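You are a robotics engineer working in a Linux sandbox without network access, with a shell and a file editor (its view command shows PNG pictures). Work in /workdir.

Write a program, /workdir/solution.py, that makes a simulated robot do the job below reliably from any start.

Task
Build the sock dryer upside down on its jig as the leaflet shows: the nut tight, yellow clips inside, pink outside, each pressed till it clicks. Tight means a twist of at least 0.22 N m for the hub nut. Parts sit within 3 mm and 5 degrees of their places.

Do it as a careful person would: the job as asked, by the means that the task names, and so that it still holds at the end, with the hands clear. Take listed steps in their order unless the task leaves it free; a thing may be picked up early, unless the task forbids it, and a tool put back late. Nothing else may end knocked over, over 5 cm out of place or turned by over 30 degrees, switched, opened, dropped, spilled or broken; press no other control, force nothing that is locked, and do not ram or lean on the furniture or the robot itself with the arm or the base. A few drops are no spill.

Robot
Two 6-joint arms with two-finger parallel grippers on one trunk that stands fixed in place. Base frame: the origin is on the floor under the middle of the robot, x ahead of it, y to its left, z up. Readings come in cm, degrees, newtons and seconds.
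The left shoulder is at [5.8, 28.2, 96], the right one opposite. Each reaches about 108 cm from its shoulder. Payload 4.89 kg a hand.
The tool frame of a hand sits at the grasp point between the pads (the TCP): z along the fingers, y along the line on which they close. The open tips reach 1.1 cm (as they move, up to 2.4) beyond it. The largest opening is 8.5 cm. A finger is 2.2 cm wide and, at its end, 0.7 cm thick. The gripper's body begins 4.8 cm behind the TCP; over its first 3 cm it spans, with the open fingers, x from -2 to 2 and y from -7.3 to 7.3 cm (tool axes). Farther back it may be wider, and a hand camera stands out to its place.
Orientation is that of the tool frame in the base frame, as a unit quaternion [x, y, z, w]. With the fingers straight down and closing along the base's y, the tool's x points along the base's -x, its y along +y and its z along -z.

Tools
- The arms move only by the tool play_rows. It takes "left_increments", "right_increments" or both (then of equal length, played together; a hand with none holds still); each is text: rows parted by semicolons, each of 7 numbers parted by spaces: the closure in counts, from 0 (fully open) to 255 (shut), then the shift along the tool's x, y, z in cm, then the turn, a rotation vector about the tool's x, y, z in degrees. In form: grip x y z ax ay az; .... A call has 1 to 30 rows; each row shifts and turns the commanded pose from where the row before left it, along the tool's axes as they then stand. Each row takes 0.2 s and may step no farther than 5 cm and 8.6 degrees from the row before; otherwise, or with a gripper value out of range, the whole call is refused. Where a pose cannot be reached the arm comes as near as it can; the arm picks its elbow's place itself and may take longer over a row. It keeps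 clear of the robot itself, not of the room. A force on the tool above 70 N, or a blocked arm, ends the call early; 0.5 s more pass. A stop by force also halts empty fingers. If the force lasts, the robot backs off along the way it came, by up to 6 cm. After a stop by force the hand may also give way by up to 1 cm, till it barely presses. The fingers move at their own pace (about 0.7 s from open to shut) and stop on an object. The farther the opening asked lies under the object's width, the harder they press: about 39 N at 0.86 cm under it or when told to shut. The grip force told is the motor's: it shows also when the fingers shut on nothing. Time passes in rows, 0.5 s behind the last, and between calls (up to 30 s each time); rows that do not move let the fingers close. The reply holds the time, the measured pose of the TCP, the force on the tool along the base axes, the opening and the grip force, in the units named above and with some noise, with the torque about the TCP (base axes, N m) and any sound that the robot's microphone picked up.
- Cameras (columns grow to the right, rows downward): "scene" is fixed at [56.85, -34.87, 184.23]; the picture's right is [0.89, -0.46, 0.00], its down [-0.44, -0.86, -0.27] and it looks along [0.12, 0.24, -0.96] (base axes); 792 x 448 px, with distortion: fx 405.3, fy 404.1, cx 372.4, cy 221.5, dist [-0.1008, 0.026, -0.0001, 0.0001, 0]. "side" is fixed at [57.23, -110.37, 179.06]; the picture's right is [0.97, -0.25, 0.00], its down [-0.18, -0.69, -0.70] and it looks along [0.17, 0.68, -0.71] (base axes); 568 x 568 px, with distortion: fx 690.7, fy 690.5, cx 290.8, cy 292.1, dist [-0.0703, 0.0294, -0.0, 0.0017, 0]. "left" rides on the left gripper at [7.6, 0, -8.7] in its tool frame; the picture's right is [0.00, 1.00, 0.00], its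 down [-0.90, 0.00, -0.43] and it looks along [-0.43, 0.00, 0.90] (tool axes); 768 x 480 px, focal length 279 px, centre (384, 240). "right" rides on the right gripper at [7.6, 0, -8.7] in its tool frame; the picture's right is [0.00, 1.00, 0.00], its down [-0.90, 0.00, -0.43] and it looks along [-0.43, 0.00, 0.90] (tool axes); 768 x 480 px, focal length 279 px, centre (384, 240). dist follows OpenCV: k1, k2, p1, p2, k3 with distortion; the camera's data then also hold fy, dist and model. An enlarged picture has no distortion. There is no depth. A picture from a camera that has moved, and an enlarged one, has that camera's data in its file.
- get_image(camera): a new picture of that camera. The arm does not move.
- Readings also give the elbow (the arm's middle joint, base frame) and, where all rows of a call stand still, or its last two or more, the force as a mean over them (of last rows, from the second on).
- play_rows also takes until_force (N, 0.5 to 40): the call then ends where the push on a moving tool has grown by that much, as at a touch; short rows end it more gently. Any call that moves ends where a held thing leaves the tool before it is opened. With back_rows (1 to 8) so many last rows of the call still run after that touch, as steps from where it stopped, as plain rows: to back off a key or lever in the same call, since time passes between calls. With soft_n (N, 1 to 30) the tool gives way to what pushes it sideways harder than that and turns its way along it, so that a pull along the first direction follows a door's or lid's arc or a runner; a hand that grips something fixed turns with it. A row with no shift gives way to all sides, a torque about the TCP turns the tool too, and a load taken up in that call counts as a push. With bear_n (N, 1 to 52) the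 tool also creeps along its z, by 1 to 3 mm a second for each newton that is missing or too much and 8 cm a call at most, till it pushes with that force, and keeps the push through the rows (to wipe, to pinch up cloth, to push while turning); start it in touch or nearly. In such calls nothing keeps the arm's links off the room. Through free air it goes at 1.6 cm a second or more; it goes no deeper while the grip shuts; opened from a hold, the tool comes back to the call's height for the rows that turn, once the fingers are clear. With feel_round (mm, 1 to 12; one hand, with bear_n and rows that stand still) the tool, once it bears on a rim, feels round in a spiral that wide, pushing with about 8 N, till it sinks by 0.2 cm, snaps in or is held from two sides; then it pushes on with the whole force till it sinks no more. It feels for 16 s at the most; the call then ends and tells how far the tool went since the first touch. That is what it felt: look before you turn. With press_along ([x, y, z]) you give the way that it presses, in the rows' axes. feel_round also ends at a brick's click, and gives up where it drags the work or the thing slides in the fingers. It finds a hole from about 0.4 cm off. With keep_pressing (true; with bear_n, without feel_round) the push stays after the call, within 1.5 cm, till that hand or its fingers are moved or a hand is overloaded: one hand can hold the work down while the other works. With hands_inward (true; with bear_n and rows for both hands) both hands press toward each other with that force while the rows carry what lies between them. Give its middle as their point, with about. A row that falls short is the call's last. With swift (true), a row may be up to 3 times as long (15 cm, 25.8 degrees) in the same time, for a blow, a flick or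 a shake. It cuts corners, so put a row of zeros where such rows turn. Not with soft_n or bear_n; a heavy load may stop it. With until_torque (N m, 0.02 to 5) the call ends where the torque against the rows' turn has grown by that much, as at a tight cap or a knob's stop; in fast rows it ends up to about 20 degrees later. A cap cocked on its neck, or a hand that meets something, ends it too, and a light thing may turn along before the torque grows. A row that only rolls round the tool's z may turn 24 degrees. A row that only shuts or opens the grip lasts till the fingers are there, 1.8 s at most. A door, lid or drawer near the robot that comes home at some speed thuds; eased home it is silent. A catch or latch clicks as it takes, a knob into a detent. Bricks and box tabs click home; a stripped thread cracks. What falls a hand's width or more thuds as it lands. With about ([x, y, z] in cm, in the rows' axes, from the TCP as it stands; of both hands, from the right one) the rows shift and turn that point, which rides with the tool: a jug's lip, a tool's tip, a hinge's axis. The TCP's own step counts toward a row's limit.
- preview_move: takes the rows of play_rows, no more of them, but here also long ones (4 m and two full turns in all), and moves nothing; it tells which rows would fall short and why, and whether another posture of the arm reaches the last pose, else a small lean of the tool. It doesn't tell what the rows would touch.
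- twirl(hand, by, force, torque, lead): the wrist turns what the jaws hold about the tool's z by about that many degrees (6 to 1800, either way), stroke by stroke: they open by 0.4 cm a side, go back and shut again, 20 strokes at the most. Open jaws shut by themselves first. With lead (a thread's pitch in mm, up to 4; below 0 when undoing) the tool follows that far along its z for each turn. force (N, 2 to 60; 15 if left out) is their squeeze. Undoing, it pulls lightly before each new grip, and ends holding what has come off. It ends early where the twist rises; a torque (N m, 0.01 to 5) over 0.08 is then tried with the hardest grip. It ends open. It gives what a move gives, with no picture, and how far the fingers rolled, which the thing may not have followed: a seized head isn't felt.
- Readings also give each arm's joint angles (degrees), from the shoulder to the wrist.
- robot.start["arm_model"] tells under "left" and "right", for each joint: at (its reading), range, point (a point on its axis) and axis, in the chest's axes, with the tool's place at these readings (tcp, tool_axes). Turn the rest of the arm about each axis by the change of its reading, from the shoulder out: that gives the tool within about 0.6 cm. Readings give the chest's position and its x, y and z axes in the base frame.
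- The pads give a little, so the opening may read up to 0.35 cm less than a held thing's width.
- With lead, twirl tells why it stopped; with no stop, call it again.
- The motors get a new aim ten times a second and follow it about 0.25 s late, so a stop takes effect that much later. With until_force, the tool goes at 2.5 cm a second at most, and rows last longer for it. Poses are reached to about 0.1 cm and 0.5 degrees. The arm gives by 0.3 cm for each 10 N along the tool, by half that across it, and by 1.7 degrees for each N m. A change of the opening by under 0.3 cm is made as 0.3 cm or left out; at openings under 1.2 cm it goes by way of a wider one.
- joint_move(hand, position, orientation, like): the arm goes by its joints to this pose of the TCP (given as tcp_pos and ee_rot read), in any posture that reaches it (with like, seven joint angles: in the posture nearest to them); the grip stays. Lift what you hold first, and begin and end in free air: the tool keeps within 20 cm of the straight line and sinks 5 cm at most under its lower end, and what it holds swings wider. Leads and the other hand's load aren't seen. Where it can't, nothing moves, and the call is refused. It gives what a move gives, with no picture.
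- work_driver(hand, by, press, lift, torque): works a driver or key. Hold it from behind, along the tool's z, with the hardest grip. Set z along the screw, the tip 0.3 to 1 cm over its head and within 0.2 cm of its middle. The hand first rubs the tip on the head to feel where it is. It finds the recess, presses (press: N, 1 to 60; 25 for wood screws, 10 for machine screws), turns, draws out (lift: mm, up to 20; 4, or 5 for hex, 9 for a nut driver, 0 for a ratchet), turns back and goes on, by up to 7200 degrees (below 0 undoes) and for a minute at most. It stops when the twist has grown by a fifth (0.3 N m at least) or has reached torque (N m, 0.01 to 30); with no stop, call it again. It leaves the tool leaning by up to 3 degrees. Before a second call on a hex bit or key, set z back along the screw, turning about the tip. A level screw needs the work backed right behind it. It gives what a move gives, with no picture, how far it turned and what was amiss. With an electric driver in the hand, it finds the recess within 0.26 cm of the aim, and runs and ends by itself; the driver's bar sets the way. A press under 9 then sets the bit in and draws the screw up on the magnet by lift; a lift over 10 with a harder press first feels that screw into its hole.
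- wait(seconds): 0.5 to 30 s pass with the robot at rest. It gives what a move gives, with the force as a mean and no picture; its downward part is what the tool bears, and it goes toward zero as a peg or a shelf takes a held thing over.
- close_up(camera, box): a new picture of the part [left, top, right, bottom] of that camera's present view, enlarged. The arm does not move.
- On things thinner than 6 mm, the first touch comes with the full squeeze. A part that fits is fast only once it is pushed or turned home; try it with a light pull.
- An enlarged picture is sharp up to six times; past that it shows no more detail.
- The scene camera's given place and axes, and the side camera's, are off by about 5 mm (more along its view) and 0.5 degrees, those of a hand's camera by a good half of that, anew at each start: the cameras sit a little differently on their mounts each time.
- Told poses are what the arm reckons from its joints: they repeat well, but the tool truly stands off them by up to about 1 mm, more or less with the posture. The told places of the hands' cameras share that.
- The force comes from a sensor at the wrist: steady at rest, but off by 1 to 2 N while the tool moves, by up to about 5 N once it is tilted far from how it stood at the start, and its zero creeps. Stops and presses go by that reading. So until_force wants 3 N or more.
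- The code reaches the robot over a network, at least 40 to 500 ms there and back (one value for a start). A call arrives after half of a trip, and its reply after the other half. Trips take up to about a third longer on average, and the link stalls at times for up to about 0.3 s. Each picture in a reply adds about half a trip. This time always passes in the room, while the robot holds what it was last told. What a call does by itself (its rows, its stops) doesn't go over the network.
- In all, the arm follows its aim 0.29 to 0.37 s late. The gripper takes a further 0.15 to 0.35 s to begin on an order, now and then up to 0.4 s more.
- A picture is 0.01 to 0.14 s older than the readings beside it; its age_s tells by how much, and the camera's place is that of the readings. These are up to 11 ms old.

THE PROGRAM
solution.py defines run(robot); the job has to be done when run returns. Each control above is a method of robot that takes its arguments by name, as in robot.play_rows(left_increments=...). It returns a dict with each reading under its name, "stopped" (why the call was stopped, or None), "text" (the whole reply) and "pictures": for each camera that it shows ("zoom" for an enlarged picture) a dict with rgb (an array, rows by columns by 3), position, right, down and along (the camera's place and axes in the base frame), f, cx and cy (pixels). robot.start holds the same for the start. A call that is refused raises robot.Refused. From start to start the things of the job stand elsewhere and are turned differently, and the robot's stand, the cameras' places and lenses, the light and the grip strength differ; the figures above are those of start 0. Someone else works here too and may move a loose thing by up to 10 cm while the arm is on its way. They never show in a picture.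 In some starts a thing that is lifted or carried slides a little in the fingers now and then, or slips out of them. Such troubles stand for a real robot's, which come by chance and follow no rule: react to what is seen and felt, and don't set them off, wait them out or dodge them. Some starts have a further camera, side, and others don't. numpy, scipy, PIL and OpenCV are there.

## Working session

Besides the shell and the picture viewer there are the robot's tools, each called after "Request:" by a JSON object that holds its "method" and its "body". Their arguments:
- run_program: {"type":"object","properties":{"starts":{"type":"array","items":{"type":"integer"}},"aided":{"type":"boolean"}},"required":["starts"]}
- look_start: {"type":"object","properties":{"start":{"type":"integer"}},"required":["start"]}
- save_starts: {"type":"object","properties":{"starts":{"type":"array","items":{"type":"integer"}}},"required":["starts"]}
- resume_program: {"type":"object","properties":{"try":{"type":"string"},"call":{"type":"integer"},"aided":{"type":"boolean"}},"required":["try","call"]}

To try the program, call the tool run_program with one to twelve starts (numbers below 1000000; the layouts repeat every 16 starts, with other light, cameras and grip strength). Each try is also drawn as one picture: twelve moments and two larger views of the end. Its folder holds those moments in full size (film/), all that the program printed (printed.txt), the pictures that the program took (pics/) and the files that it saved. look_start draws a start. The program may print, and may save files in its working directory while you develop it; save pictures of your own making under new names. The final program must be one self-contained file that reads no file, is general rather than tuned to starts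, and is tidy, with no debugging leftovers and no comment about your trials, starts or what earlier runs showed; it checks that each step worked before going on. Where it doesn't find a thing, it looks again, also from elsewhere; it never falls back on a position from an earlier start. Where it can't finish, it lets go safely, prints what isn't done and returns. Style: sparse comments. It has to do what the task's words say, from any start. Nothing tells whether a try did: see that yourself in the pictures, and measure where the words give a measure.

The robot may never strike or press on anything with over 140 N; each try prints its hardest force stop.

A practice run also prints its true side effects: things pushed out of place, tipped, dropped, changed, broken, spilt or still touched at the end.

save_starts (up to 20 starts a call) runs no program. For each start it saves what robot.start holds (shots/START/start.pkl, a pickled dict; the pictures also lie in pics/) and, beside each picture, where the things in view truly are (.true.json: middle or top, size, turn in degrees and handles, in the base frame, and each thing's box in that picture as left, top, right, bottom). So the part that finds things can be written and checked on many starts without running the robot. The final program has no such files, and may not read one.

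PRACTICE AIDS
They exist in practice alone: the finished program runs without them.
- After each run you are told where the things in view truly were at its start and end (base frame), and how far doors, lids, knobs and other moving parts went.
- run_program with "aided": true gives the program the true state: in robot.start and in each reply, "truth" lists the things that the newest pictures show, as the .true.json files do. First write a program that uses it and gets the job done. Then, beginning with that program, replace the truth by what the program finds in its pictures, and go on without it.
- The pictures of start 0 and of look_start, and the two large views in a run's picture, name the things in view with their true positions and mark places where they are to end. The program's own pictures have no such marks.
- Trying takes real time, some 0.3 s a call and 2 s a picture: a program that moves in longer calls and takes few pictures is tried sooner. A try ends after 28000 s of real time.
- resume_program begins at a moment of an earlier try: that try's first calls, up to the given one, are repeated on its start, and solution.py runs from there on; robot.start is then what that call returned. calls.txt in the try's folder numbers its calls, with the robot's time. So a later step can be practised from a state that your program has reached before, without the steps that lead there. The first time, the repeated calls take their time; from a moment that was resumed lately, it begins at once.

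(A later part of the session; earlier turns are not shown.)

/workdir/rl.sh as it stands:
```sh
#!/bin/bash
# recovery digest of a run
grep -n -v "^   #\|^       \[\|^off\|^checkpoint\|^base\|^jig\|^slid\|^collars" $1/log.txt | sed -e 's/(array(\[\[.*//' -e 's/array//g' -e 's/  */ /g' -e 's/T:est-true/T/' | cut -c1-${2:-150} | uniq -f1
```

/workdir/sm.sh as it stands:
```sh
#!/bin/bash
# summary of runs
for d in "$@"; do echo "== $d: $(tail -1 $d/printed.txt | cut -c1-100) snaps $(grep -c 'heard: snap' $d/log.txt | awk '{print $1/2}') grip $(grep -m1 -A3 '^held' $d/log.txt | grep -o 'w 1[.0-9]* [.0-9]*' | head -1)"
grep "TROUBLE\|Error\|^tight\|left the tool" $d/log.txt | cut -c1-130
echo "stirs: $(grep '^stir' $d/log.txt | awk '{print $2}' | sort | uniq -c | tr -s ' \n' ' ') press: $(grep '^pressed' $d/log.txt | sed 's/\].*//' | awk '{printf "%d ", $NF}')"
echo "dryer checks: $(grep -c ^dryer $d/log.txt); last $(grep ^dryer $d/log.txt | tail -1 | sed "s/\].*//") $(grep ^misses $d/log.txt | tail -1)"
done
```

Request:
{"method": "run_program", "body": {"starts": [48,51,53,55,56,58]}}

```text
start 48: the program ran to its end; ended at 1350 s after 585 calls; force stops 0; side effects: none; picture: runs/035_start48/film.png
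truly, at the start (base frame, cm): dryer arm middle [75.4, 22.4, 74.7], turned -89.0 degrees; dryer arm middle [66.2, -28.5, 74.7], turned -68.0 degrees; dryer arm middle [67.7, 7.2, 74.7], turned 31.0 degrees; dryer arm middle [68.7, -53.1, 74.7], turned -155.0 degrees; dryer arm middle [70.3, 21.4, 74.7], turned 101.0 degrees; dryer arm middle [74.7, -36.7, 74.7], turned -98.0 degrees; hub nut middle [108.1, 24.8, 75.2], turned 168.0 degrees; yellow sock clip middle [80.0, 28.0, 78.0], turned -90.0 degrees; yellow sock clip middle [80.0, 22.5, 78.0], turned -90.0 degrees; yellow sock clip middle [80.0, 17.0, 78.0], turned -90.0 degrees; yellow sock clip middle [85.6, 28.0, 78.0], turned -90.0 degrees; yellow sock clip middle [85.6, 22.5, 78.0], turned -90.0 degrees; yellow sock clip middle [85.6, 17.0, 78.0], turned -90.0 degrees; pink sock clip middle [80.0, -35.0, 78.0], turned -90.0 degrees; pink sock clip middle [80.0, -40.5, 78.0], turned -90.0 degrees; pink sock clip middle [80.0, -46.0, 78.0], turned -90.0 degrees
truly, at the end (base frame, cm): dryer arm middle [85.9, -4.7, 76.3], turned 30.0 degrees; dryer arm middle [70.6, -13.3, 76.3], turned -150.0 degrees; dryer arm middle [78.4, -0.2, 76.3], turned 90.0 degrees; dryer arm middle [85.8, -13.4, 76.3], turned -31.0 degrees; dryer arm middle [70.7, -4.5, 76.3], turned 150.0 degrees; dryer arm middle [78.2, -17.8, 76.3], turned -90.0 degrees; hub nut middle [78.3, -9.0, 78.0], turned 138.0 degrees; yellow sock clip middle [70.4, -13.5, 79.4], turned 30.0 degrees; yellow sock clip middle [78.4, 0.1, 79.4], turned -90.0 degrees; yellow sock clip middle [86.1, -13.6, 79.4], turned 149.0 degrees; yellow sock clip middle [70.4, -4.4, 79.4], turned 150.0 degrees; yellow sock clip middle [78.2, -18.1, 79.4], turned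 90.0 degrees; yellow sock clip middle [86.2, -4.5, 79.4], turned -150.0 degrees; pink sock clip middle [90.9, -16.5, 79.4], turned 149.0 degrees; pink sock clip middle [78.4, 5.7, 79.4], turned -91.0 degrees; pink sock clip middle [65.5, -16.3, 79.4], turned 30.0 degrees
Trouble: the arm isn't where it was.
The dryer is built.

start 51: the program ran to its end; ended at 1155 s after 568 calls; force stops 0; side effects: none; picture: runs/035_start51/film.png
truly, at the start (base frame, cm): dryer arm middle [72.7, 20.7, 74.7], turned -128.0 degrees; dryer arm middle [105.7, -39.1, 74.7], turned -27.0 degrees; dryer arm middle [64.1, 0.4, 74.7], turned -92.0 degrees; dryer arm middle [73.7, -44.2, 74.7], turned 160.0 degrees; dryer arm middle [102.4, 28.5, 74.7], turned 80.0 degrees; dryer arm middle [72.6, -28.1, 74.7], turned 107.0 degrees; hub nut middle [101.1, 13.7, 75.2], turned 108.0 degrees; yellow sock clip middle [85.0, 33.0, 78.0], turned -90.0 degrees; yellow sock clip middle [85.0, 27.5, 78.0], turned -90.0 degrees; yellow sock clip middle [85.0, 22.0, 78.0], turned -90.0 degrees; yellow sock clip middle [90.6, 33.0, 78.0], turned -90.0 degrees; yellow sock clip middle [90.6, 27.5, 78.0], turned -90.0 degrees; yellow sock clip middle [90.6, 22.0, 78.0], turned -90.0 degrees; pink sock clip middle [85.0, -30.0, 78.0], turned -90.0 degrees; pink sock clip middle [85.0, -35.5, 78.0], turned -90.0 degrees; pink sock clip middle [85.0, -41.0, 78.0], turned -90.0 degrees
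truly, at the end (base frame, cm): dryer arm middle [90.9, 0.3, 76.3], turned 30.0 degrees; dryer arm middle [83.3, 4.8, 76.3], turned 90.0 degrees; dryer arm middle [75.7, 0.4, 76.3], turned 150.0 degrees; dryer arm middle [75.6, -8.4, 76.3], turned -150.0 degrees; dryer arm middle [90.8, -8.5, 76.3], turned -30.0 degrees; dryer arm middle [83.2, -12.8, 76.3], turned -90.0 degrees; hub nut middle [83.3, -4.0, 78.0], turned 137.0 degrees; yellow sock clip middle [75.4, 0.6, 79.4], turned -31.0 degrees; yellow sock clip middle [83.3, 5.1, 79.4], turned -90.0 degrees; yellow sock clip middle [91.1, -8.6, 79.4], turned 150.0 degrees; yellow sock clip middle [75.3, -8.6, 79.4], turned 29.0 degrees; yellow sock clip middle [83.2, -13.1, 79.4], turned 90.0 degrees; yellow sock clip middle [91.2, 0.5, 79.4], turned -150.0 degrees; pink sock clip middle [95.9, -11.5, 79.4], turned 149.0 degrees; pink sock clip middle [83.3, -18.7, 79.4], turned 90.0 degrees; pink sock clip middle [70.5, -11.4, 79.4], turned 30.0 degrees
Trouble: the arm isn't where it was.
Trouble: the arm isn't where it was.
The dryer is built.

start 53: the program ran to its end; ended at 1247 s after 541 calls; force stops 0; side effects: none; picture: runs/035_start53/film.png
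truly, at the start (base frame, cm): dryer arm middle [71.7, 7.8, 74.7], turned 54.0 degrees; dryer arm middle [111.1, -32.5, 74.7], turned -1.0 degrees; dryer arm middle [77.2, 23.6, 74.7], turned -59.0 degrees; dryer arm middle [68.6, -27.3, 74.7], turned -95.0 degrees; dryer arm middle [74.8, 38.3, 74.7], turned -49.0 degrees; dryer arm middle [74.9, -53.0, 74.7], turned 175.0 degrees; hub nut middle [96.7, 10.2, 75.2], turned -98.0 degrees; yellow sock clip middle [85.0, 28.0, 78.0], turned -90.0 degrees; yellow sock clip middle [85.0, 22.5, 78.0], turned -90.0 degrees; yellow sock clip middle [85.0, 17.0, 78.0], turned -90.0 degrees; yellow sock clip middle [90.6, 28.0, 78.0], turned -90.0 degrees; yellow sock clip middle [90.6, 22.5, 78.0], turned -90.0 degrees; yellow sock clip middle [90.6, 17.0, 78.0], turned -90.0 degrees; pink sock clip middle [85.0, -35.0, 78.0], turned -90.0 degrees; pink sock clip middle [85.0, -40.5, 78.0], turned -90.0 degrees; pink sock clip middle [85.0, -46.0, 78.0], turned -90.0 degrees
truly, at the end (base frame, cm): dryer arm middle [83.3, -0.2, 76.3], turned 91.0 degrees; dryer arm middle [90.9, -4.6, 76.3], turned 31.0 degrees; dryer arm middle [91.0, -13.4, 76.3], turned -30.0 degrees; dryer arm middle [75.7, -4.7, 76.3], turned 151.0 degrees; dryer arm middle [75.8, -13.5, 76.3], turned -150.0 degrees; dryer arm middle [83.3, -17.8, 76.3], turned -90.0 degrees; hub nut middle [83.4, -9.0, 78.0], turned -106.0 degrees; yellow sock clip middle [75.4, -4.6, 79.4], turned 151.0 degrees; yellow sock clip middle [83.3, 0.1, 79.4], turned -88.0 degrees; yellow sock clip middle [91.2, -4.4, 79.4], turned -148.0 degrees; yellow sock clip middle [75.5, -13.6, 79.4], turned 30.0 degrees; yellow sock clip middle [83.3, -18.1, 79.4], turned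 89.0 degrees; yellow sock clip middle [91.3, -13.6, 79.4], turned -29.0 degrees; pink sock clip middle [96.1, -16.4, 79.4], turned 150.0 degrees; pink sock clip middle [83.2, 5.7, 79.4], turned 90.0 degrees; pink sock clip middle [70.5, -1.8, 79.4], turned -30.0 degrees
The dryer is built.

start 55: the program ran to its end; ended at 1891 s after 776 calls; force stops 0; side effects: none; picture: runs/035_start55/film.png
truly, at the start (base frame, cm): dryer arm middle [66.4, 31.0, 74.7], turned 76.0 degrees; dryer arm middle [73.5, -27.3, 74.7], turned 80.0 degrees; dryer arm middle [59.9, 33.2, 74.7], turned -90.0 degrees; dryer arm middle [92.1, -24.2, 74.7], turned -100.0 degrees; dryer arm middle [66.2, 17.1, 74.7], turned -150.0 degrees; dryer arm middle [65.8, -27.9, 74.7], turned -69.0 degrees; hub nut middle [82.0, 47.2, 75.2], turned -93.0 degrees; yellow sock clip middle [80.0, 38.0, 78.0], turned -90.0 degrees; yellow sock clip middle [80.0, 32.5, 78.0], turned -90.0 degrees; yellow sock clip middle [80.0, 27.0, 78.0], turned -90.0 degrees; yellow sock clip middle [85.6, 38.0, 78.0], turned -90.0 degrees; yellow sock clip middle [85.6, 32.5, 78.0], turned -90.0 degrees; yellow sock clip middle [85.6, 27.0, 78.0], turned -90.0 degrees; pink sock clip middle [80.0, -25.0, 78.0], turned -90.0 degrees; pink sock clip middle [80.0, -30.5, 78.0], turned -90.0 degrees; pink sock clip middle [80.0, -36.0, 78.0], turned -90.0 degrees
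truly, at the end (base frame, cm): dryer arm middle [85.9, -3.4, 76.3], turned -30.0 degrees; dryer arm middle [70.6, -3.4, 76.3], turned -149.0 degrees; dryer arm middle [70.6, 5.5, 76.3], turned 150.0 degrees; dryer arm middle [78.2, 9.9, 76.3], turned 90.0 degrees; dryer arm middle [85.9, 5.4, 76.3], turned 30.0 degrees; dryer arm middle [78.2, -7.8, 76.3], turned -90.0 degrees; hub nut middle [78.3, 1.1, 78.0], turned 169.0 degrees; yellow sock clip middle [70.3, 5.6, 79.4], turned -30.0 degrees; yellow sock clip middle [78.2, 10.2, 79.4], turned -91.0 degrees; yellow sock clip middle [86.1, -3.5, 79.4], turned 150.0 degrees; yellow sock clip middle [70.3, -3.5, 79.4], turned 30.0 degrees; yellow sock clip middle [78.2, -8.1, 79.4], turned 90.0 degrees; yellow sock clip middle [86.1, 5.5, 79.4], turned -149.0 degrees; pink sock clip middle [91.0, -6.3, 79.4], turned 150.0 degrees; pink sock clip middle [78.2, -13.7, 79.4], turned 90.0 degrees; pink sock clip middle [65.5, 8.4, 79.4], turned -29.0 degrees
Trouble: the arm isn't where it was.
Trouble: the left hand was stopped on its way.
Trouble: the left hand was stopped on its way.
Trouble: the left hand was stopped on its way.
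Trouble: the right hand was stopped on its way.
The dryer is built.

start 56: the program ran to its end; ended at 1275 s after 607 calls; force stops 0; side effects: none; picture: runs/035_start56/film.png
truly, at the start (base frame, cm): dryer arm middle [67.0, 26.6, 74.7], turned 100.0 degrees; dryer arm middle [71.3, -32.8, 74.7], turned -95.0 degrees; dryer arm middle [70.4, 13.6, 74.7], turned -155.0 degrees; dryer arm middle [65.9, -18.9, 74.7], turned 103.0 degrees; dryer arm middle [76.1, 37.9, 74.7], turned 110.0 degrees; dryer arm middle [100.0, -27.0, 74.7], turned -114.0 degrees; hub nut middle [109.2, 22.5, 75.2], turned 23.0 degrees; yellow sock clip middle [85.0, 33.0, 78.0], turned -90.0 degrees; yellow sock clip middle [85.0, 27.5, 78.0], turned -90.0 degrees; yellow sock clip middle [85.0, 22.0, 78.0], turned -90.0 degrees; yellow sock clip middle [90.6, 33.0, 78.0], turned -90.0 degrees; yellow sock clip middle [90.6, 27.5, 78.0], turned -90.0 degrees; yellow sock clip middle [90.6, 22.0, 78.0], turned -90.0 degrees; pink sock clip middle [85.0, -30.0, 78.0], turned -90.0 degrees; pink sock clip middle [85.0, -35.5, 78.0], turned -90.0 degrees; pink sock clip middle [85.0, -41.0, 78.0], turned -90.0 degrees
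truly, at the end (base frame, cm): dryer arm middle [83.4, 4.8, 76.3], turned 89.0 degrees; dryer arm middle [83.2, -12.7, 76.3], turned -90.0 degrees; dryer arm middle [91.0, 0.3, 76.3], turned 29.0 degrees; dryer arm middle [75.7, -8.3, 76.3], turned -150.0 degrees; dryer arm middle [90.9, -8.4, 76.3], turned -30.0 degrees; dryer arm middle [75.6, 0.4, 76.3], turned 150.0 degrees; hub nut middle [83.3, -3.9, 78.0], turned -46.0 degrees; yellow sock clip middle [75.4, 0.6, 79.4], turned -30.0 degrees; yellow sock clip middle [83.4, 5.2, 79.4], turned -91.0 degrees; yellow sock clip middle [91.1, -8.6, 79.4], turned 150.0 degrees; yellow sock clip middle [75.4, -8.4, 79.4], turned 30.0 degrees; yellow sock clip middle [83.2, -13.1, 79.4], turned 90.0 degrees; yellow sock clip middle [91.2, 0.5, 79.4], turned -150.0 degrees; pink sock clip middle [96.0, -11.4, 79.4], turned 149.0 degrees; pink sock clip middle [83.4, 10.8, 79.4], turned 90.0 degrees; pink sock clip middle [70.6, -11.2, 79.4], turned 28.0 degrees
Trouble: the right hand was stopped on its way.
Trouble: the right hand was stopped on its way.
Trouble: the hub nut isn't where it was.
The dryer is built.

start 58: the program ran to its end; ended at 1547 s after 635 calls; force stops 0; side effects: none; picture: runs/035_start58/film.png
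truly, at the start (base frame, cm): dryer arm middle [66.9, 12.9, 74.7], turned 83.0 degrees; dryer arm middle [71.9, -39.5, 74.7], turned 96.0 degrees; dryer arm middle [71.0, 20.7, 74.7], turned 88.0 degrees; dryer arm middle [70.6, -24.8, 74.7], turned -18.0 degrees; dryer arm middle [99.6, 11.3, 74.7], turned 3.0 degrees; dryer arm middle [102.6, -53.9, 74.7], turned 0.0 degrees; hub nut middle [78.3, 22.0, 75.2], turned -88.0 degrees; yellow sock clip middle [85.0, 28.0, 78.0], turned -90.0 degrees; yellow sock clip middle [85.0, 22.5, 78.0], turned -90.0 degrees; yellow sock clip middle [85.0, 17.0, 78.0], turned -90.0 degrees; yellow sock clip middle [90.6, 28.0, 78.0], turned -90.0 degrees; yellow sock clip middle [90.6, 22.5, 78.0], turned -90.0 degrees; yellow sock clip middle [90.6, 17.0, 78.0], turned -90.0 degrees; pink sock clip middle [85.0, -35.0, 78.0], turned -90.0 degrees; pink sock clip middle [85.0, -40.5, 78.0], turned -90.0 degrees; pink sock clip middle [85.0, -46.0, 78.0], turned -90.0 degrees
truly, at the end (base frame, cm): dryer arm middle [75.7, -4.6, 76.3], turned 150.0 degrees; dryer arm middle [83.3, -17.7, 76.3], turned -90.0 degrees; dryer arm middle [90.9, -4.6, 76.3], turned 30.0 degrees; dryer arm middle [75.7, -13.3, 76.3], turned -150.0 degrees; dryer arm middle [90.8, -13.3, 76.3], turned -30.0 degrees; dryer arm middle [83.4, -0.2, 76.3], turned 90.0 degrees; hub nut middle [83.3, -9.0, 78.0], turned 16.0 degrees; yellow sock clip middle [81.8, 1.2, 75.6], turned -94.0 degrees; yellow sock clip middle [83.4, 0.1, 79.4], turned -90.0 degrees; yellow sock clip middle [91.2, -4.5, 79.4], turned -150.0 degrees; yellow sock clip middle [90.6, 28.0, 78.0], turned -90.0 degrees; yellow sock clip middle [83.3, -18.1, 79.4], turned 90.0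 degrees; yellow sock clip middle [91.1, -13.5, 79.4], turned -30.0 degrees; pink sock clip middle [85.0, -35.0, 78.0], turned -90.0 degrees; pink sock clip middle [85.0, -40.5, 78.0], turned -90.0 degrees; pink sock clip middle [85.0, -46.0, 78.0], turned -90.0 degrees
Trouble: the hub nut isn't in the hand as it should be.
Trouble: the left hand was stopped on its way.
Trouble: the yellow clip lay awkwardly and must be laid down anew.
Trouble: the left hand was stopped on its way.
Trouble: the left hand was stopped on its way.
Trouble: the fingers missed the yellow clip.
Trouble: the yellow clip lay awkwardly and must be laid down anew.
Trouble: the yellow clip isn't where it was.
Trouble: the fingers missed the yellow clip.
Trouble: the yellow clip lay awkwardly and must be laid down anew.
Trouble: the yellow clip isn't where it was.
Trouble: no yellow clip in sight.
Not done: the yellow clips; the pink clips; the last check.
```

```bash
cd /workdir; ./sm.sh runs/035_start* | grep -v "^   #"; ./rl.sh runs/035_start58 200 | sed -n '/plan yellow/,$p' | tail -75
```

```text
== runs/035_start48: The dryer is built. snaps 12 grip w 1.4 40.8
TROUBLE the arm isn't where it was
tight 0.73
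stirs:  11 0.07 1 0.13 1 0.2  press: 26 27 25 24 15 25 17 23 17 22 23 25 
dryer checks: 16; last dryer [ 0.011  0.08  -0.927  0.163  0.555  0.923  0.894  0.443  0.059 misses [-0.139 -0.129 -0.113 -0.109 -0.132 -0.152]
== runs/035_start51: The dryer is built. snaps 12 grip w 1.41 43.8
TROUBLE the arm isn't where it was
TROUBLE the arm isn't where it was
tight 0.7
stirs:  14 0.07 2 0.13 1 0.2  press: 21 19 19 30 16 23 26 17 23 19 19 19 
dryer checks: 10; last dryer [-0.017  0.015 -0.32   0.184  0.521 -0.331  0.231  0.275 -0.217 misses [-0.021  0.048 -0.159 -0.054 -0.04  -0.125]
== runs/035_start53: The dryer is built. snaps 12 grip w 1.39 43.4
tight 0.55
stirs:  7 0.07 2 0.13  press: 17 26 22 23 17 24 24 22 11 24 23 23 
dryer checks: 12; last dryer [ 0.096 -0.024  0.39   0.438  0.191  0.378 -0.194 -1.145 -0.517 misses [ 0.127  0.047  0.157  0.127 -0.053  0.014]
== runs/035_start55: The dryer is built. snaps 12 grip w 1.41 43.5
TROUBLE the arm isn't where it was
TROUBLE the left hand was stopped on its way
tight 0.4
TROUBLE the left hand was stopped on its way
TROUBLE the left hand was stopped on its way
TROUBLE the right hand was stopped on its way
stirs:  12 0.07 4 0.13 1 0.2  press: 27 18 31 29 16 21 14 14 29 20 18 28 
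dryer checks: 20; last dryer [-0.036  0.069 -0.173 -0.368  0.757  0.187  0.546  0.202  0.006 misses [-0.047  0.157 -0.046 -0.004 -0.037 -0.001]
== runs/035_start56: The dryer is built. snaps 12 grip w 1.39 39.6
TROUBLE the right hand was stopped on its way
TROUBLE the right hand was stopped on its way
TROUBLE the hub nut isn't where it was
tight 0.58
stirs:  14 0.07 5 0.13 1 0.2  press: 22 14 12 24 25 24 20 26 26 27 22 18 
dryer checks: 9; last dryer [-0.045  0.033 -0.863  0.005  0.438  1.007  0.738  0.458  0.79  misses [-0.171 -0.083 -0.01  -0.113 -0.168 -0.044]
== runs/035_start58: Not done: the yellow clips; the pink clips; the last check. snaps 4 grip w 1.41 41.5
TROUBLE the hub nut isn't in the hand as it should be
tight 0.44
TROUBLE the left hand was stopped on its way
TROUBLE the yellow clip lay awkwardly and must be laid down anew
TROUBLE the left hand was stopped on its way
TROUBLE the left hand was stopped on its way
TROUBLE the fingers missed the yellow clip
TROUBLE the yellow clip lay awkwardly and must be laid down anew
TROUBLE the yellow clip isn't where it was
TROUBLE the fingers missed the yellow clip
TROUBLE the yellow clip lay awkwardly and must be laid down anew
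TROUBLE the yellow clip isn't where it was
TROUBLE no yellow clip in sight
stirs:  4 0.07 1 0.13  press: 26 25 27 26 
dryer checks: 7; last dryer [ 0.025  0.057 -0.839  0.146  0.237  0.323  0.454  0.343  0.638 misses [-0.148 -0.19  -0.208 -0.155 -0.117 -0.016]
602:lift_out left 2.8 [[ 0.023 0.995 0.098 -0.221]
603: [-0.227 0.101 -0.969 2.18 ]
604: [-0.974 0. 0.228 0.828]]
610:TROUBLE the yellow clip lay awkwardly and must be laid down anew
620:spots yellow [83.302 11.987 74. ] [([83.474, 12.115, 75.5 ])]
627:inspect yellow [83.474 12.115 75.5 ] 
630:settled [-0. 0.024 -0.153] 
634:plan yellow 9.902 left (([-0. , 2.172, 2.332]), ([-0. , 0.259, 0.966]), ([ 0. , -0.966, 0.259]), ([83.178, 11.972, 74.59 ]), None)
638:measure yellow [-0.036 -0.071 0.007 -0.007 0.001 -0.126] 0.696 191 
644:TROUBLE the left hand was stopped on its way
652:spots yellow [82.514 12.262 74. ] [([76.428, 11.184, 75.5 ])]
659:inspect yellow [76.428 11.184 75.5 ] 
662:settled [ 0. 0.012 -0.071] 
666:plan yellow 10.59 left (([2.082, 0. , 4.785]), ([-0.569, 0. , 0.822]), ([-0.822, -0. , -0.569]), ([85.003, 17.061, 74.6 ]), None)
669:measure yellow [ 0.015 -0.079 0.017 0. 0.004 0.03 ] 0.635 115 
677:held yellow [ 0.045 0.011 -0. 0.089 0.052 0.028] 0.892 37 
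687:measure yellow [-0.053 0.021 -0.007 0.26 0.047 0.517] 1.0 105 
689:plan yellow 1.557 left (([0. , 0. , 5.8]), ([-0.985, 0. , -0.174]), ([ 0.174, 0. , -0.985]), ([75.403, -4.303, 76. ]), 150)
692:measure yellow [ 0.032 0.015 0.002 -0.453 0.223 0.34 ] 0.991 110 
696:measure yellow [ 0.037 -0.013 0.002 -0.102 0.015 0.524] 0.991 110 
700:TROUBLE the left hand was stopped on its way
707:spots yellow [77.581 0.675 74. ] [([81.841, 0.726, 75.5 ])]
714:inspect yellow [81.841 0.726 75.5 ] 
717:settled [0. 0. 0.] 
721:plan yellow 11.654 left (([ 0. , -2.087, 6.011]), ([0. , 0.669, 0.743]), ([-0. , 0.743, -0.669]), ([85.003, 17.061, 74.6 ]), None)
725:measure yellow [-0.033 0.018 0. 0.001 0.003 -3.446] 0.423 71 
729:TROUBLE the fingers missed the yellow clip
740:spots yellow [81.246 -0.854 74. ] [([81.866, 1.192, 75.5 ])]
748:inspect yellow [81.866 1.192 75.5 ] 
751:settled [0. 0. 0.] 
752:plan yellow 11.624 left (([ 0. , -1.795, 6.318]), ([0. , 0.839, 0.545]), ([-0. , 0.545, -0.839]), ([85.003, 17.061, 74.6 ]), None)
753:lift_out right 2.689 [[-0.036 -0.999 -0.036 0.189]
754: [-0.828 0.01 0.561 -1.069]
755: [-0.56 0.05 -0.827 5.688]]
763:TROUBLE the yellow clip lay awkwardly and must be laid down anew
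770:spots yellow [81.504 -0.607 74. ] [([81.94 , 1.275, 75.5 ])]
778:inspect yellow [81.94 1.275 75.5 ] 
781:settled [0. 0. 0.] 
785:plan yellow 11.802 right (([ 0. , -2.087, 6.011]), ([0. , 0.669, 0.743]), ([-0. , 0.743, -0.669]), ([85.003, 17.061, 74.6 ]), None)
789:measure yellow [ 0.037 -0.022 -0. 0.011 0.009 -1.157] 0.18 100 
790:TROUBLE the yellow clip isn't where it was
800:spots yellow [81.485 -0.185 74. ] [([81.929, 1.252, 75.5 ])]
808:inspect yellow [81.929 1.252 75.5 ] 
811:settled [0. 0. 0.] 
812:plan yellow 10.313 right (([-0. , 2.087, 5.011]), ([-0. , -0.669, 0.743]), ([ 0. , -0.743, -0.669]), ([85.003, 17.061, 74.6 ]), None)
818:measure yellow [-0.076 0.195 -0.003 -0. -0. -0.513] 0.353 85 
822:TROUBLE the fingers missed the yellow clip
833:spots yellow [81.252 0.004 74. ] [([81.923, 0.846, 75.5 ])]
840:inspect yellow [81.923 0.846 75.5 ] 
843:settled [0. 0. 0.] 
844:plan yellow 8.917 left (([-0. , 2.087, 5.011]), ([-0. , -0.669, 0.743]), ([ 0. , -0.743, -0.669]), ([85.003, 17.061, 74.6 ]), None)
845:lift_out right 2.687 [[-0.03 -0.998 0.053 -0.232]
846: [-0.927 0.009 -0.374 0.731]
847: [ 0.373 -0.06 -0.926 5.72 ]]
856:TROUBLE the yellow clip lay awkwardly and must be laid down anew
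863:spots yellow [81.555 -0.142 74. ] [([81.963, 1.261, 75.5 ])]
871:inspect yellow [81.963 1.261 75.5 ] 
874:settled [0. 0. 0.] 
878:plan yellow 14.473 left (([-0. , 1.795, 6.318]), ([-0. , -0.839, 0.545]), ([ 0. , -0.545, -0.839]), ([85.003, 17.061, 74.6 ]), None)
882:measure yellow [ 0.103 0.016 0.001 0.001 -0.002 0.723] 0.229 118 
883:TROUBLE the yellow clip isn't where it was
893:spots yellow [81.84 -0.128 74. ] [([81.97 , 1.278, 75.5 ])]
901:inspect yellow [81.97 1.278 75.5 ] 
907:spots yellow None [([82.079, 0.93 , 75.5 ])]
910:spots yellow [73.247 -9.014 74. ] []
913:spots yellow [95.247 -9.046 73.998] []
917:spots yellow [73.288 18.986 74.001] [([81.771, 0.827, 75.5 ])]
920:spots yellow [95.288 18.954 73.999] [([81.787, 2.171, 75.5 ])]
924:spots yellow [ 73.206 -37.014 73.999] [([81.716, -1.125, 75.5 ])]
927:spots yellow [ 95.206 -37.046 73.997] []
931:spots yellow [73.32 40.986 74.002] []
934:spots yellow [95.32 40.954 74. ] []
938:spots yellow [ 73.174 -59.014 73.999] []
941:spots yellow [ 95.174 -59.046 73.997] []
942:TROUBLE no yellow clip in sight
```

```bash
cd /workdir; sed -n '696,792p' runs/035_start58/log.txt | cut -c1-330; cat dev.py; cat mont.py; cat /tmp/e.py; cat rp.py
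```

```text
measure yellow [ 0.037 -0.013  0.002 -0.102  0.015  0.524] 0.991 110 
   #463 play_ l t 1079.7 [84.97, 16.98, 80.41] F [-0.1, -1.3, -0.7] M [0.18, 0.0, -0.01] w 1.22 42.1  
   #464 play_ l t 1081.0 [84.94, 16.98, 81.91] F [0.0, -0.2, -1.5] M [0.01, 0.02, -0.01] w 1.22 42.1  
   #465 play_ l t 1084.3 [77.59, 0.54, 83.75] F [-1.1, -0.6, -1.1] M [0.08, -0.14, 0.04] w 0.0 34.0  ['stopped in row 13 (left hand): the held thing left the tool; the commanded pose is now the measured one']
TROUBLE the left hand was stopped on its way
   #466 wait r t 1085.6 [40.03, -37.91, 104.08] F [0.1, 0.4, -0.7] M [-0.06, 0.01, 0.01] w 2.36 0.1 {'seconds': 0.5} 
   #467 play_ l t 1087.5 [77.63, 0.53, 83.76] F [-1.0, -0.5, -0.2] M [0.07, -0.12, 0.02] w 2.39 0.1  
   #468 wait r t 1088.7 [40.04, -37.9, 104.08] F [-0.4, 0.4, -0.5] M [-0.06, -0.05, 0.01] w 2.36 0.0 {'seconds': 0.5} 
checkpoint 468
   #469 play_ l t 1091.3 [80.45, -1.03, 88.98] F [-0.2, -0.6, -1.1] M [0.09, 0.0, 0.01] w 2.39 0.1  
   #470 get_image left
spots yellow [77.581  0.675 74.   ] [array([81.841,  0.726, 75.5  ])]
   #471 play_ l t 1095.4 [81.25, -0.1, 90.5] F [-0.8, 0.2, -1.0] M [-0.04, -0.1, 0.01] w 2.39 0.1  
   #472 close_up left
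   #473 play_ l t 1099.8 [81.46, 1.6, 90.49] F [0.3, -0.6, -1.4] M [0.09, 0.06, 0.01] w 2.39 0.0  
   #474 close_up left
   #475 play_ l t 1104.1 [82.85, 0.84, 90.52] F [-0.6, 0.3, -0.8] M [-0.05, -0.07, 0.01] w 2.39 0.1  
   #476 close_up left
inspect yellow [81.841  0.726 75.5  ] (array([[-0.08 ,  0.99 , -0.118, 81.68 ],
       [-0.958, -0.043,  0.285, -1.839],
       [ 0.277,  0.136,  0.951, 73.279]]), 0.41385135135135137, 592, '')
settled [0. 0. 0.] 
   #477 play_ l t 1114.3 [44.39, 34.26, 103.7] F [0.2, 0.2, -1.2] M [-0.02, 0.04, 0.01] w 2.39 0.1  
   #478 play_ l t 1116.1 [40.01, 38.13, 103.72] F [-0.2, -0.6, -1.1] M [0.09, -0.01, 0.01] w 2.39 0.1  
   #479 get_image scene
plan yellow 11.654 left (array([ 0.   , -2.087,  6.011]), array([0.   , 0.669, 0.743]), array([-0.   ,  0.743, -0.669]), array([85.003, 17.061, 74.6  ]), None)
   #480 play_ l t 1124.8 [78.77, -0.04, 93.42] F [-3.0, -0.3, 0.7] M [0.06, -0.1, 0.11] w 2.81 0.0  
   #481 play_ l t 1126.4 [78.78, -0.03, 83.32] F [-3.6, 0.5, 0.7] M [0.0, -0.14, 0.04] w 2.81 0.1  
   #482 close_up left
measure yellow [-0.033  0.018  0.     0.001  0.003 -3.446] 0.423 71 
   #483 play_ l t 1127.9 [78.93, 0.15, 82.97] F [-2.9, -0.2, 0.3] M [0.05, -0.13, 0.12] w 2.81 0.1  
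   #484 play_ l t 1130.5 [78.91, 0.14, 78.71] F [-3.2, 0.3, 1.2] M [0.05, -0.05, 0.09] w 2.81 0.0 {'until_force': 5} 
   #485 play_ l t 1132.5 [78.91, 0.14, 78.71] F [-2.9, 0.2, 1.3] M [0.05, -0.03, 0.08] w 0.0 33.4  
TROUBLE the fingers missed the yellow clip
   #486 wait r t 1133.7 [40.04, -37.89, 104.08] F [0.0, 0.4, -0.8] M [-0.07, -0.02, 0.02] w 2.36 0.1 {'seconds': 0.5} 
   #487 play_ l t 1135.5 [78.91, 0.14, 78.71] F [-2.9, 0.1, 1.3] M [0.06, -0.03, 0.11] w 2.39 0.1  
   #488 play_ l t 1137.1 [78.88, 0.15, 82.67] F [-3.3, 0.0, 0.2] M [0.03, -0.18, 0.1] w 2.39 0.0  
   #489 wait r t 1138.3 [40.04, -37.89, 104.08] F [0.0, 0.4, -0.7] M [-0.06, 0.0, 0.01] w 2.36 0.0 {'seconds': 0.5} 
checkpoint 489
   #490 play_ l t 1145.3 [44.33, 33.58, 104.01] F [-1.3, -0.6, -0.7] M [0.08, -0.17, 0.03] w 2.39 0.1  
   #491 play_ l t 1147.0 [39.87, 37.85, 103.96] F [0.2, -0.4, -0.9] M [0.06, 0.04, 0.0] w 2.39 0.1  
   #492 get_image scene
   #493 play_ r t 1153.4 [84.06, 0.83, 88.89] F [-0.3, 0.2, -0.2] M [-0.02, -0.05, 0.02] w 2.36 0.1  
   #494 get_image right
spots yellow [81.246 -0.854 74.   ] [array([81.866,  1.192, 75.5  ])]
   #495 play_ r t 1158.9 [39.97, -37.95, 104.1] F [0.1, 0.6, -0.8] M [-0.08, 0.01, 0.0] w 2.36 0.0  
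   #496 play_ l t 1163.9 [81.18, 0.43, 90.41] F [0.0, -0.3, -1.5] M [0.04, 0.02, 0.01] w 2.39 0.1  
   #497 close_up left
   #498 play_ l t 1168.3 [81.49, 2.12, 90.38] F [-0.6, 0.0, -1.4] M [0.01, -0.07, 0.02] w 2.39 0.0  
   #499 close_up left
   #500 play_ l t 1172.6 [82.87, 1.21, 90.54] F [-0.2, -0.1, -1.3] M [0.01, -0.02, 0.01] w 2.39 0.0  
   #501 close_up left
inspect yellow [81.866  1.192 75.5  ] (array([[ 0.024,  0.981, -0.19 , 82.21 ],
       [-0.998,  0.033,  0.046, -0.753],
       [ 0.051,  0.189,  0.981, 71.923]]), 0.508298755186722, 482, '')
settled [0. 0. 0.] 
plan yellow 11.624 left (array([ 0.   , -1.795,  6.318]), array([0.   , 0.839, 0.545]), array([-0.   ,  0.545, -0.839]), array([85.003, 17.061, 74.6  ]), None)
lift_out right 2.689 [[-0.036 -0.999 -0.036  0.189]
 [-0.828  0.01   0.561 -1.069]
 [-0.56   0.05  -0.827  5.688]]
   #502 play_ l t 1183.9 [43.17, 35.54, 103.67] F [0.3, -0.7, -1.0] M [0.1, 0.05, 0.02] w 2.39 0.1  
   #503 play_ l t 1185.4 [40.13, 38.17, 103.67] F [-0.4, -0.9, -1.5] M [0.13, -0.06, 0.0] w 2.39 0.1  
   #504 play_ r t 1190.8 [80.13, -0.8, 81.2] F [-0.9, -0.5, -3.4] M [0.07, -0.47, 0.12] w 2.7 0.0  
   #505 play_ r t 1192.1 [80.13, -0.67, 79.28] F [0.0, 0.2, -3.4] M [0.0, -0.38, 0.05] w 2.7 0.0  
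   #506 play_ r t 1193.6 [80.15, -0.69, 78.72] F [-0.4, -0.1, -3.3] M [0.06, -0.46, 0.1] w 2.7 0.0 {'until_force': 5} ["stopped in row 1 (right hand): the force on the tool changed by as much as was asked; the commanded pose now lies on the row's line, as far along as the tool got"]
   #507 play_ r t 1195.5 [80.15, -0.69, 78.72] F [0.0, -0.5, -3.9] M [0.06, -0.43, 0.11] w 0.0 33.9  
   #508 play_ r t 1197.6 [80.1, -0.71, 87.2] F [-0.3, -0.9, -4.2] M [0.1, -0.51, 0.14] w 0.0 33.9  
TROUBLE the yellow clip lay awkwardly and must be laid down anew
   #509 wait r t 1198.9 [80.08, -0.7, 87.22] F [-0.3, -0.9, -4.2] M [0.11, -0.5, 0.14] w 0.0 33.2 {'seconds': 0.5} 
   #510 wait r t 1200.2 [80.09, -0.7, 87.22] F [-0.3, -0.8, -4.2] M [0.1, -0.5, 0.14] w 0.0 34.2 {'seconds': 0.5} 
   #511 play_ r t 1202.0 [80.08, -0.71, 87.21] F [-0.2, -0.3, -3.8] M [0.06, -0.46, 0.09] w 2.39 0.1  
checkpoint 511
   #512 play_ r t 1205.0 [84.48, 0.95, 88.97] F [-0.4, 0.7, -0.4] M [-0.11, -0.07, 0.03] w 2.39 0.1  
   #513 get_image right
spots yellow [81.504 -0.607 74.   ] [array([81.94 ,  1.275, 75.5  ])]
   #514 play_ r t 1210.5 [40.01, -37.99, 104.04] F [0.0, 0.7, -0.1] M [-0.09, -0.01, 0.02] w 2.39 0.0  
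   #515 play_ l t 1215.4 [81.38, 0.58, 90.5] F [-0.7, 0.0, -1.3] M [0.0, -0.08, 0.03] w 2.39 0.1  
   #516 close_up left
   #517 play_ l t 1219.8 [81.5, 2.26, 90.52] F [-0.3, 0.0, -0.9] M [-0.01, -0.03, 0.01] w 2.39 0.0  
   #518 close_up left
   #519 play_ l t 1224.1 [83.01, 1.33, 90.52] F [-0.5, -0.1, -1.6] M [0.0, -0.05, 0.02] w 2.39 0.1  
   #520 close_up left
inspect yellow [81.94   1.275 75.5  ] (array([[-0.088,  0.985, -0.148, 81.989],
       [-0.996, -0.088,  0.009, -0.214],
       [-0.005,  0.149,  0.989, 72.49 ]]), 0.5112359550561798, 534, '')
settled [0. 0. 0.] 
   #521 play_ l t 1234.2 [43.05, 35.44, 103.77] F [0.2, -0.5, -1.2] M [0.08, 0.05, 0.01] w 2.39 0.1  
   #522 play_ l t 1235.7 [40.0, 38.12, 103.78] F [0.2, -0.6, -0.7] M [0.1, 0.05, 0.02] w 2.39 0.2  
   #523 get_image scene
plan yellow 11.802 right (array([ 0.   , -2.087,  6.011]), array([0.   , 0.669, 0.743]), array([-0.   ,  0.743, -0.669]), array([85.003, 17.061, 74.6  ]), None)
   #524 play_ r t 1244.3 [79.07, 0.04, 100.49] F [0.4, -0.2, -4.4] M [-0.02, -0.54, 0.08] w 2.81 0.1  
   #525 play_ r t 1246.5 [78.98, 0.02, 82.87] F [0.5, -0.4, -4.7] M [0.0, -0.57, 0.12] w 2.81 0.1  
   #526 close_up right
measure yellow [ 0.037 -0.022 -0.     0.011  0.009 -1.157] 0.18 100 
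TROUBLE the yellow clip isn't where it was
   #527 wait r t 1248.2 [78.98, 0.02, 82.88] F [0.4, -0.2, -4.5] M [-0.02, -0.56, 0.09] w 2.81 0.1 {'seconds': 0.5} 
   #528 wait r t 1249.5 [78.98, 0.02, 82.88] F [0.4, -0.2, -4.3] M [-0.01, -0.53, 0.09] w 2.81 0.1 {'seconds': 0.5} 
import pickle,sys,glob
import numpy as np,cv2
def load(*names):
    g={}
    for n in names: exec(compile(open(f'/workdir/src/{n}.py').read(),n,'exec'),g)
    return g
def draw(fit,k=None,x=None,zoom=1,crop=None):
    from types import SimpleNamespace
    ims={};o=0
    for (view,edges,place),(pts,found,normal) in zip(fit.items,fit.matches):
        if id(view) not in ims: ims[id(view)]=cv2.resize(np.ascontiguousarray(view.rgb[...,::-1].astype('u1')),None,fx=zoom,fy=zoom,interpolation=cv2.INTER_CUBIC)
        im=ims[id(view)];T=place(fit.x);uv=view.pixels(pts@T[:3,:3].T+T[:3,3])
        for i,p in enumerate(uv):
            c=(0,255,0) if fit.good[o+i] else (0,0,255)
            cv2.circle(im,tuple(np.round(((p+.5)*zoom-.5)*16).astype(int)),16,c,-1,cv2.LINE_AA,4)
        o+=len(uv)
    return list(ims.values())
np.set_printoptions(suppress=True,linewidth=160)
def shapefit(G,mk,model,names,x,spread,fixed=(),its=4,reach=(.15,.08)):
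    Fit,find_edges,apply=G['Fit'],G['find_edges'],G['apply']
    x0=np.array(x,float);x=x0.copy();spread=np.array(spread,float);names=dict(names)
    for it in range(its):
        E0=model(**names);items=mk(E0);rc=reach[min(it,len(reach)-1)]
        rows=[find_edges(v,p(x),E0,rc) for v,_,p in items]
        def err(x,E): return np.concatenate([np.sum((v.pixels(apply(p(x),E[r[0],:3]))-r[1])*r[2],1) for (v,_,p),r in zip(items,rows)])
        sc=np.concatenate([v.focal[0]/apply(p(x),E0[r[0],:3])[:,2] for (v,_,p),r in zip(items,rows)])
        for k in range(4):
            E=model(**names);e0=err(x,E)
            J=[(err(x+1e-3*u,E)-e0)/1e-3 for u in np.eye(len(x))]+[(err(x,model(**{**names,n:names[n]+1e-5}))-e0)/1e-5 for n in names]
            lim=np.maximum(.6,sc*rc*.6**(k+1))
            J=np.array(J).T;w=np.concatenate([r[3]>5 for r in rows])/(1+(e0/lim)**2)**2/np.maximum(lim,1)**2*4
            pr=np.r_[spread**-2,[1e10 if n in fixed else 1 for n in names]]
            d=-np.linalg.solve(J.T@(J*w[:,None])+np.diag(pr),J.T@(w*e0)+np.r_[(x-x0)/spread**2,np.zeros(len(names))]);x=x+d[:len(x)]
            for n,dd in zip(names,d[len(x):]):names[n]+=dd
    f=Fit(mk(model(**names)),x,spread,(.06,))
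    return x,{k:round(float(v),3) for k,v in names.items()},f
def lastrun(): return sorted(glob.glob('/workdir/runs/*'))[-1]
def pics(run=None):
    start,log=pickle.load(open((run or lastrun())+'/log.pkl','rb'))
    return {i+1:list(r['pictures'].values())[0] for i,(n,k,r) in enumerate(log) if r.get('pictures')}
import sys,cv2,numpy as np
def mont(files,out,cols=2,scale=1.0,label=True):
    ims=[cv2.imread(f) if isinstance(f,str) else f for f in files]
    ims=[cv2.resize(i,None,fx=scale,fy=scale,interpolation=cv2.INTER_AREA if scale<1 else cv2.INTER_CUBIC) for i in ims]
    h=max(i.shape[0] for i in ims); w=max(i.shape[1] for i in ims)
    rows=(len(ims)+cols-1)//cols
    M=np.zeros((rows*h,cols*w,3),np.uint8)
    for k,i in enumerate(ims):
        r,c=divmod(k,cols); M[r*h:r*h+i.shape[0],c*w:c*w+i.shape[1]]=i
        if label: cv2.putText(M,files[k][-32:] if isinstance(files[k],str) else str(k),(c*w+3,r*h+14),0,0.45,(0,255,255),1)
    cv2.imwrite(out,M)
if __name__=='__main__':
    mont(sys.argv[4:],sys.argv[1],int(sys.argv[2]),float(sys.argv[3]))
import sys; sys.path.insert(0,'/workdir')
from rp import replay
from dev import *; from mont import mont
run=sys.argv[1]; want=[int(a) for a in sys.argv[2].split(',')]; ims=[]
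def patch(G,robot):
    fp=G['fit_pose']
    def f(views,edges,guess,*a,**k):
        r=fp(views,edges,guess,*a,**k)
        if robot.n in want:
            im=draw(r[1],zoom=1)
            print(robot.n,sys._getframe(1).f_code.co_name,r[0][:3,3].round(3),G['apply'](r[0],(12.5,0,1.4)).round(3),r[1].sigma.round(3))
            if sys._getframe(1).f_code.co_name!='best_fit': ims.append(im[-1])
        return r
    G['fit_pose']=f
replay(run,patch,max(want))
mont(ims,'/tmp/m.png',2,0.9)
"""replay(run, patch): runs a try's own solution.py on its logged replies"""
import pickle, os, sys
class Done(BaseException): pass
class Replay:
    class Refused(Exception): pass
    def __init__(s, run, upto=None):
        s.start, s.log = pickle.load(open(run + '/log.pkl', 'rb')); s.n = 0; s.upto = upto or len(s.log)
    def __getattr__(s, name):
        def g(**k):
            if s.n >= s.upto: raise Done()
            n, kk, r = s.log[s.n]; s.n += 1
            assert n == name, (s.n, n, name)
            if 'truth' in r: s.truth = r['truth']
            return r
        return g
def replay(run, patch=None, upto=None):
    run = os.path.abspath(run); here = os.getcwd(); os.makedirs('/tmp/rp', exist_ok=True); os.chdir('/tmp/rp')
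    G = {}; exec(compile(open(run + '/solution.py').read(), 'sol', 'exec'), G)
    G['checkpoint'] = lambda job: None
    robot = Replay(run, upto)
    if patch: patch(G, robot)
    try: G['main'](robot)
    except Done: pass
    os.chdir(here)
    return G
```

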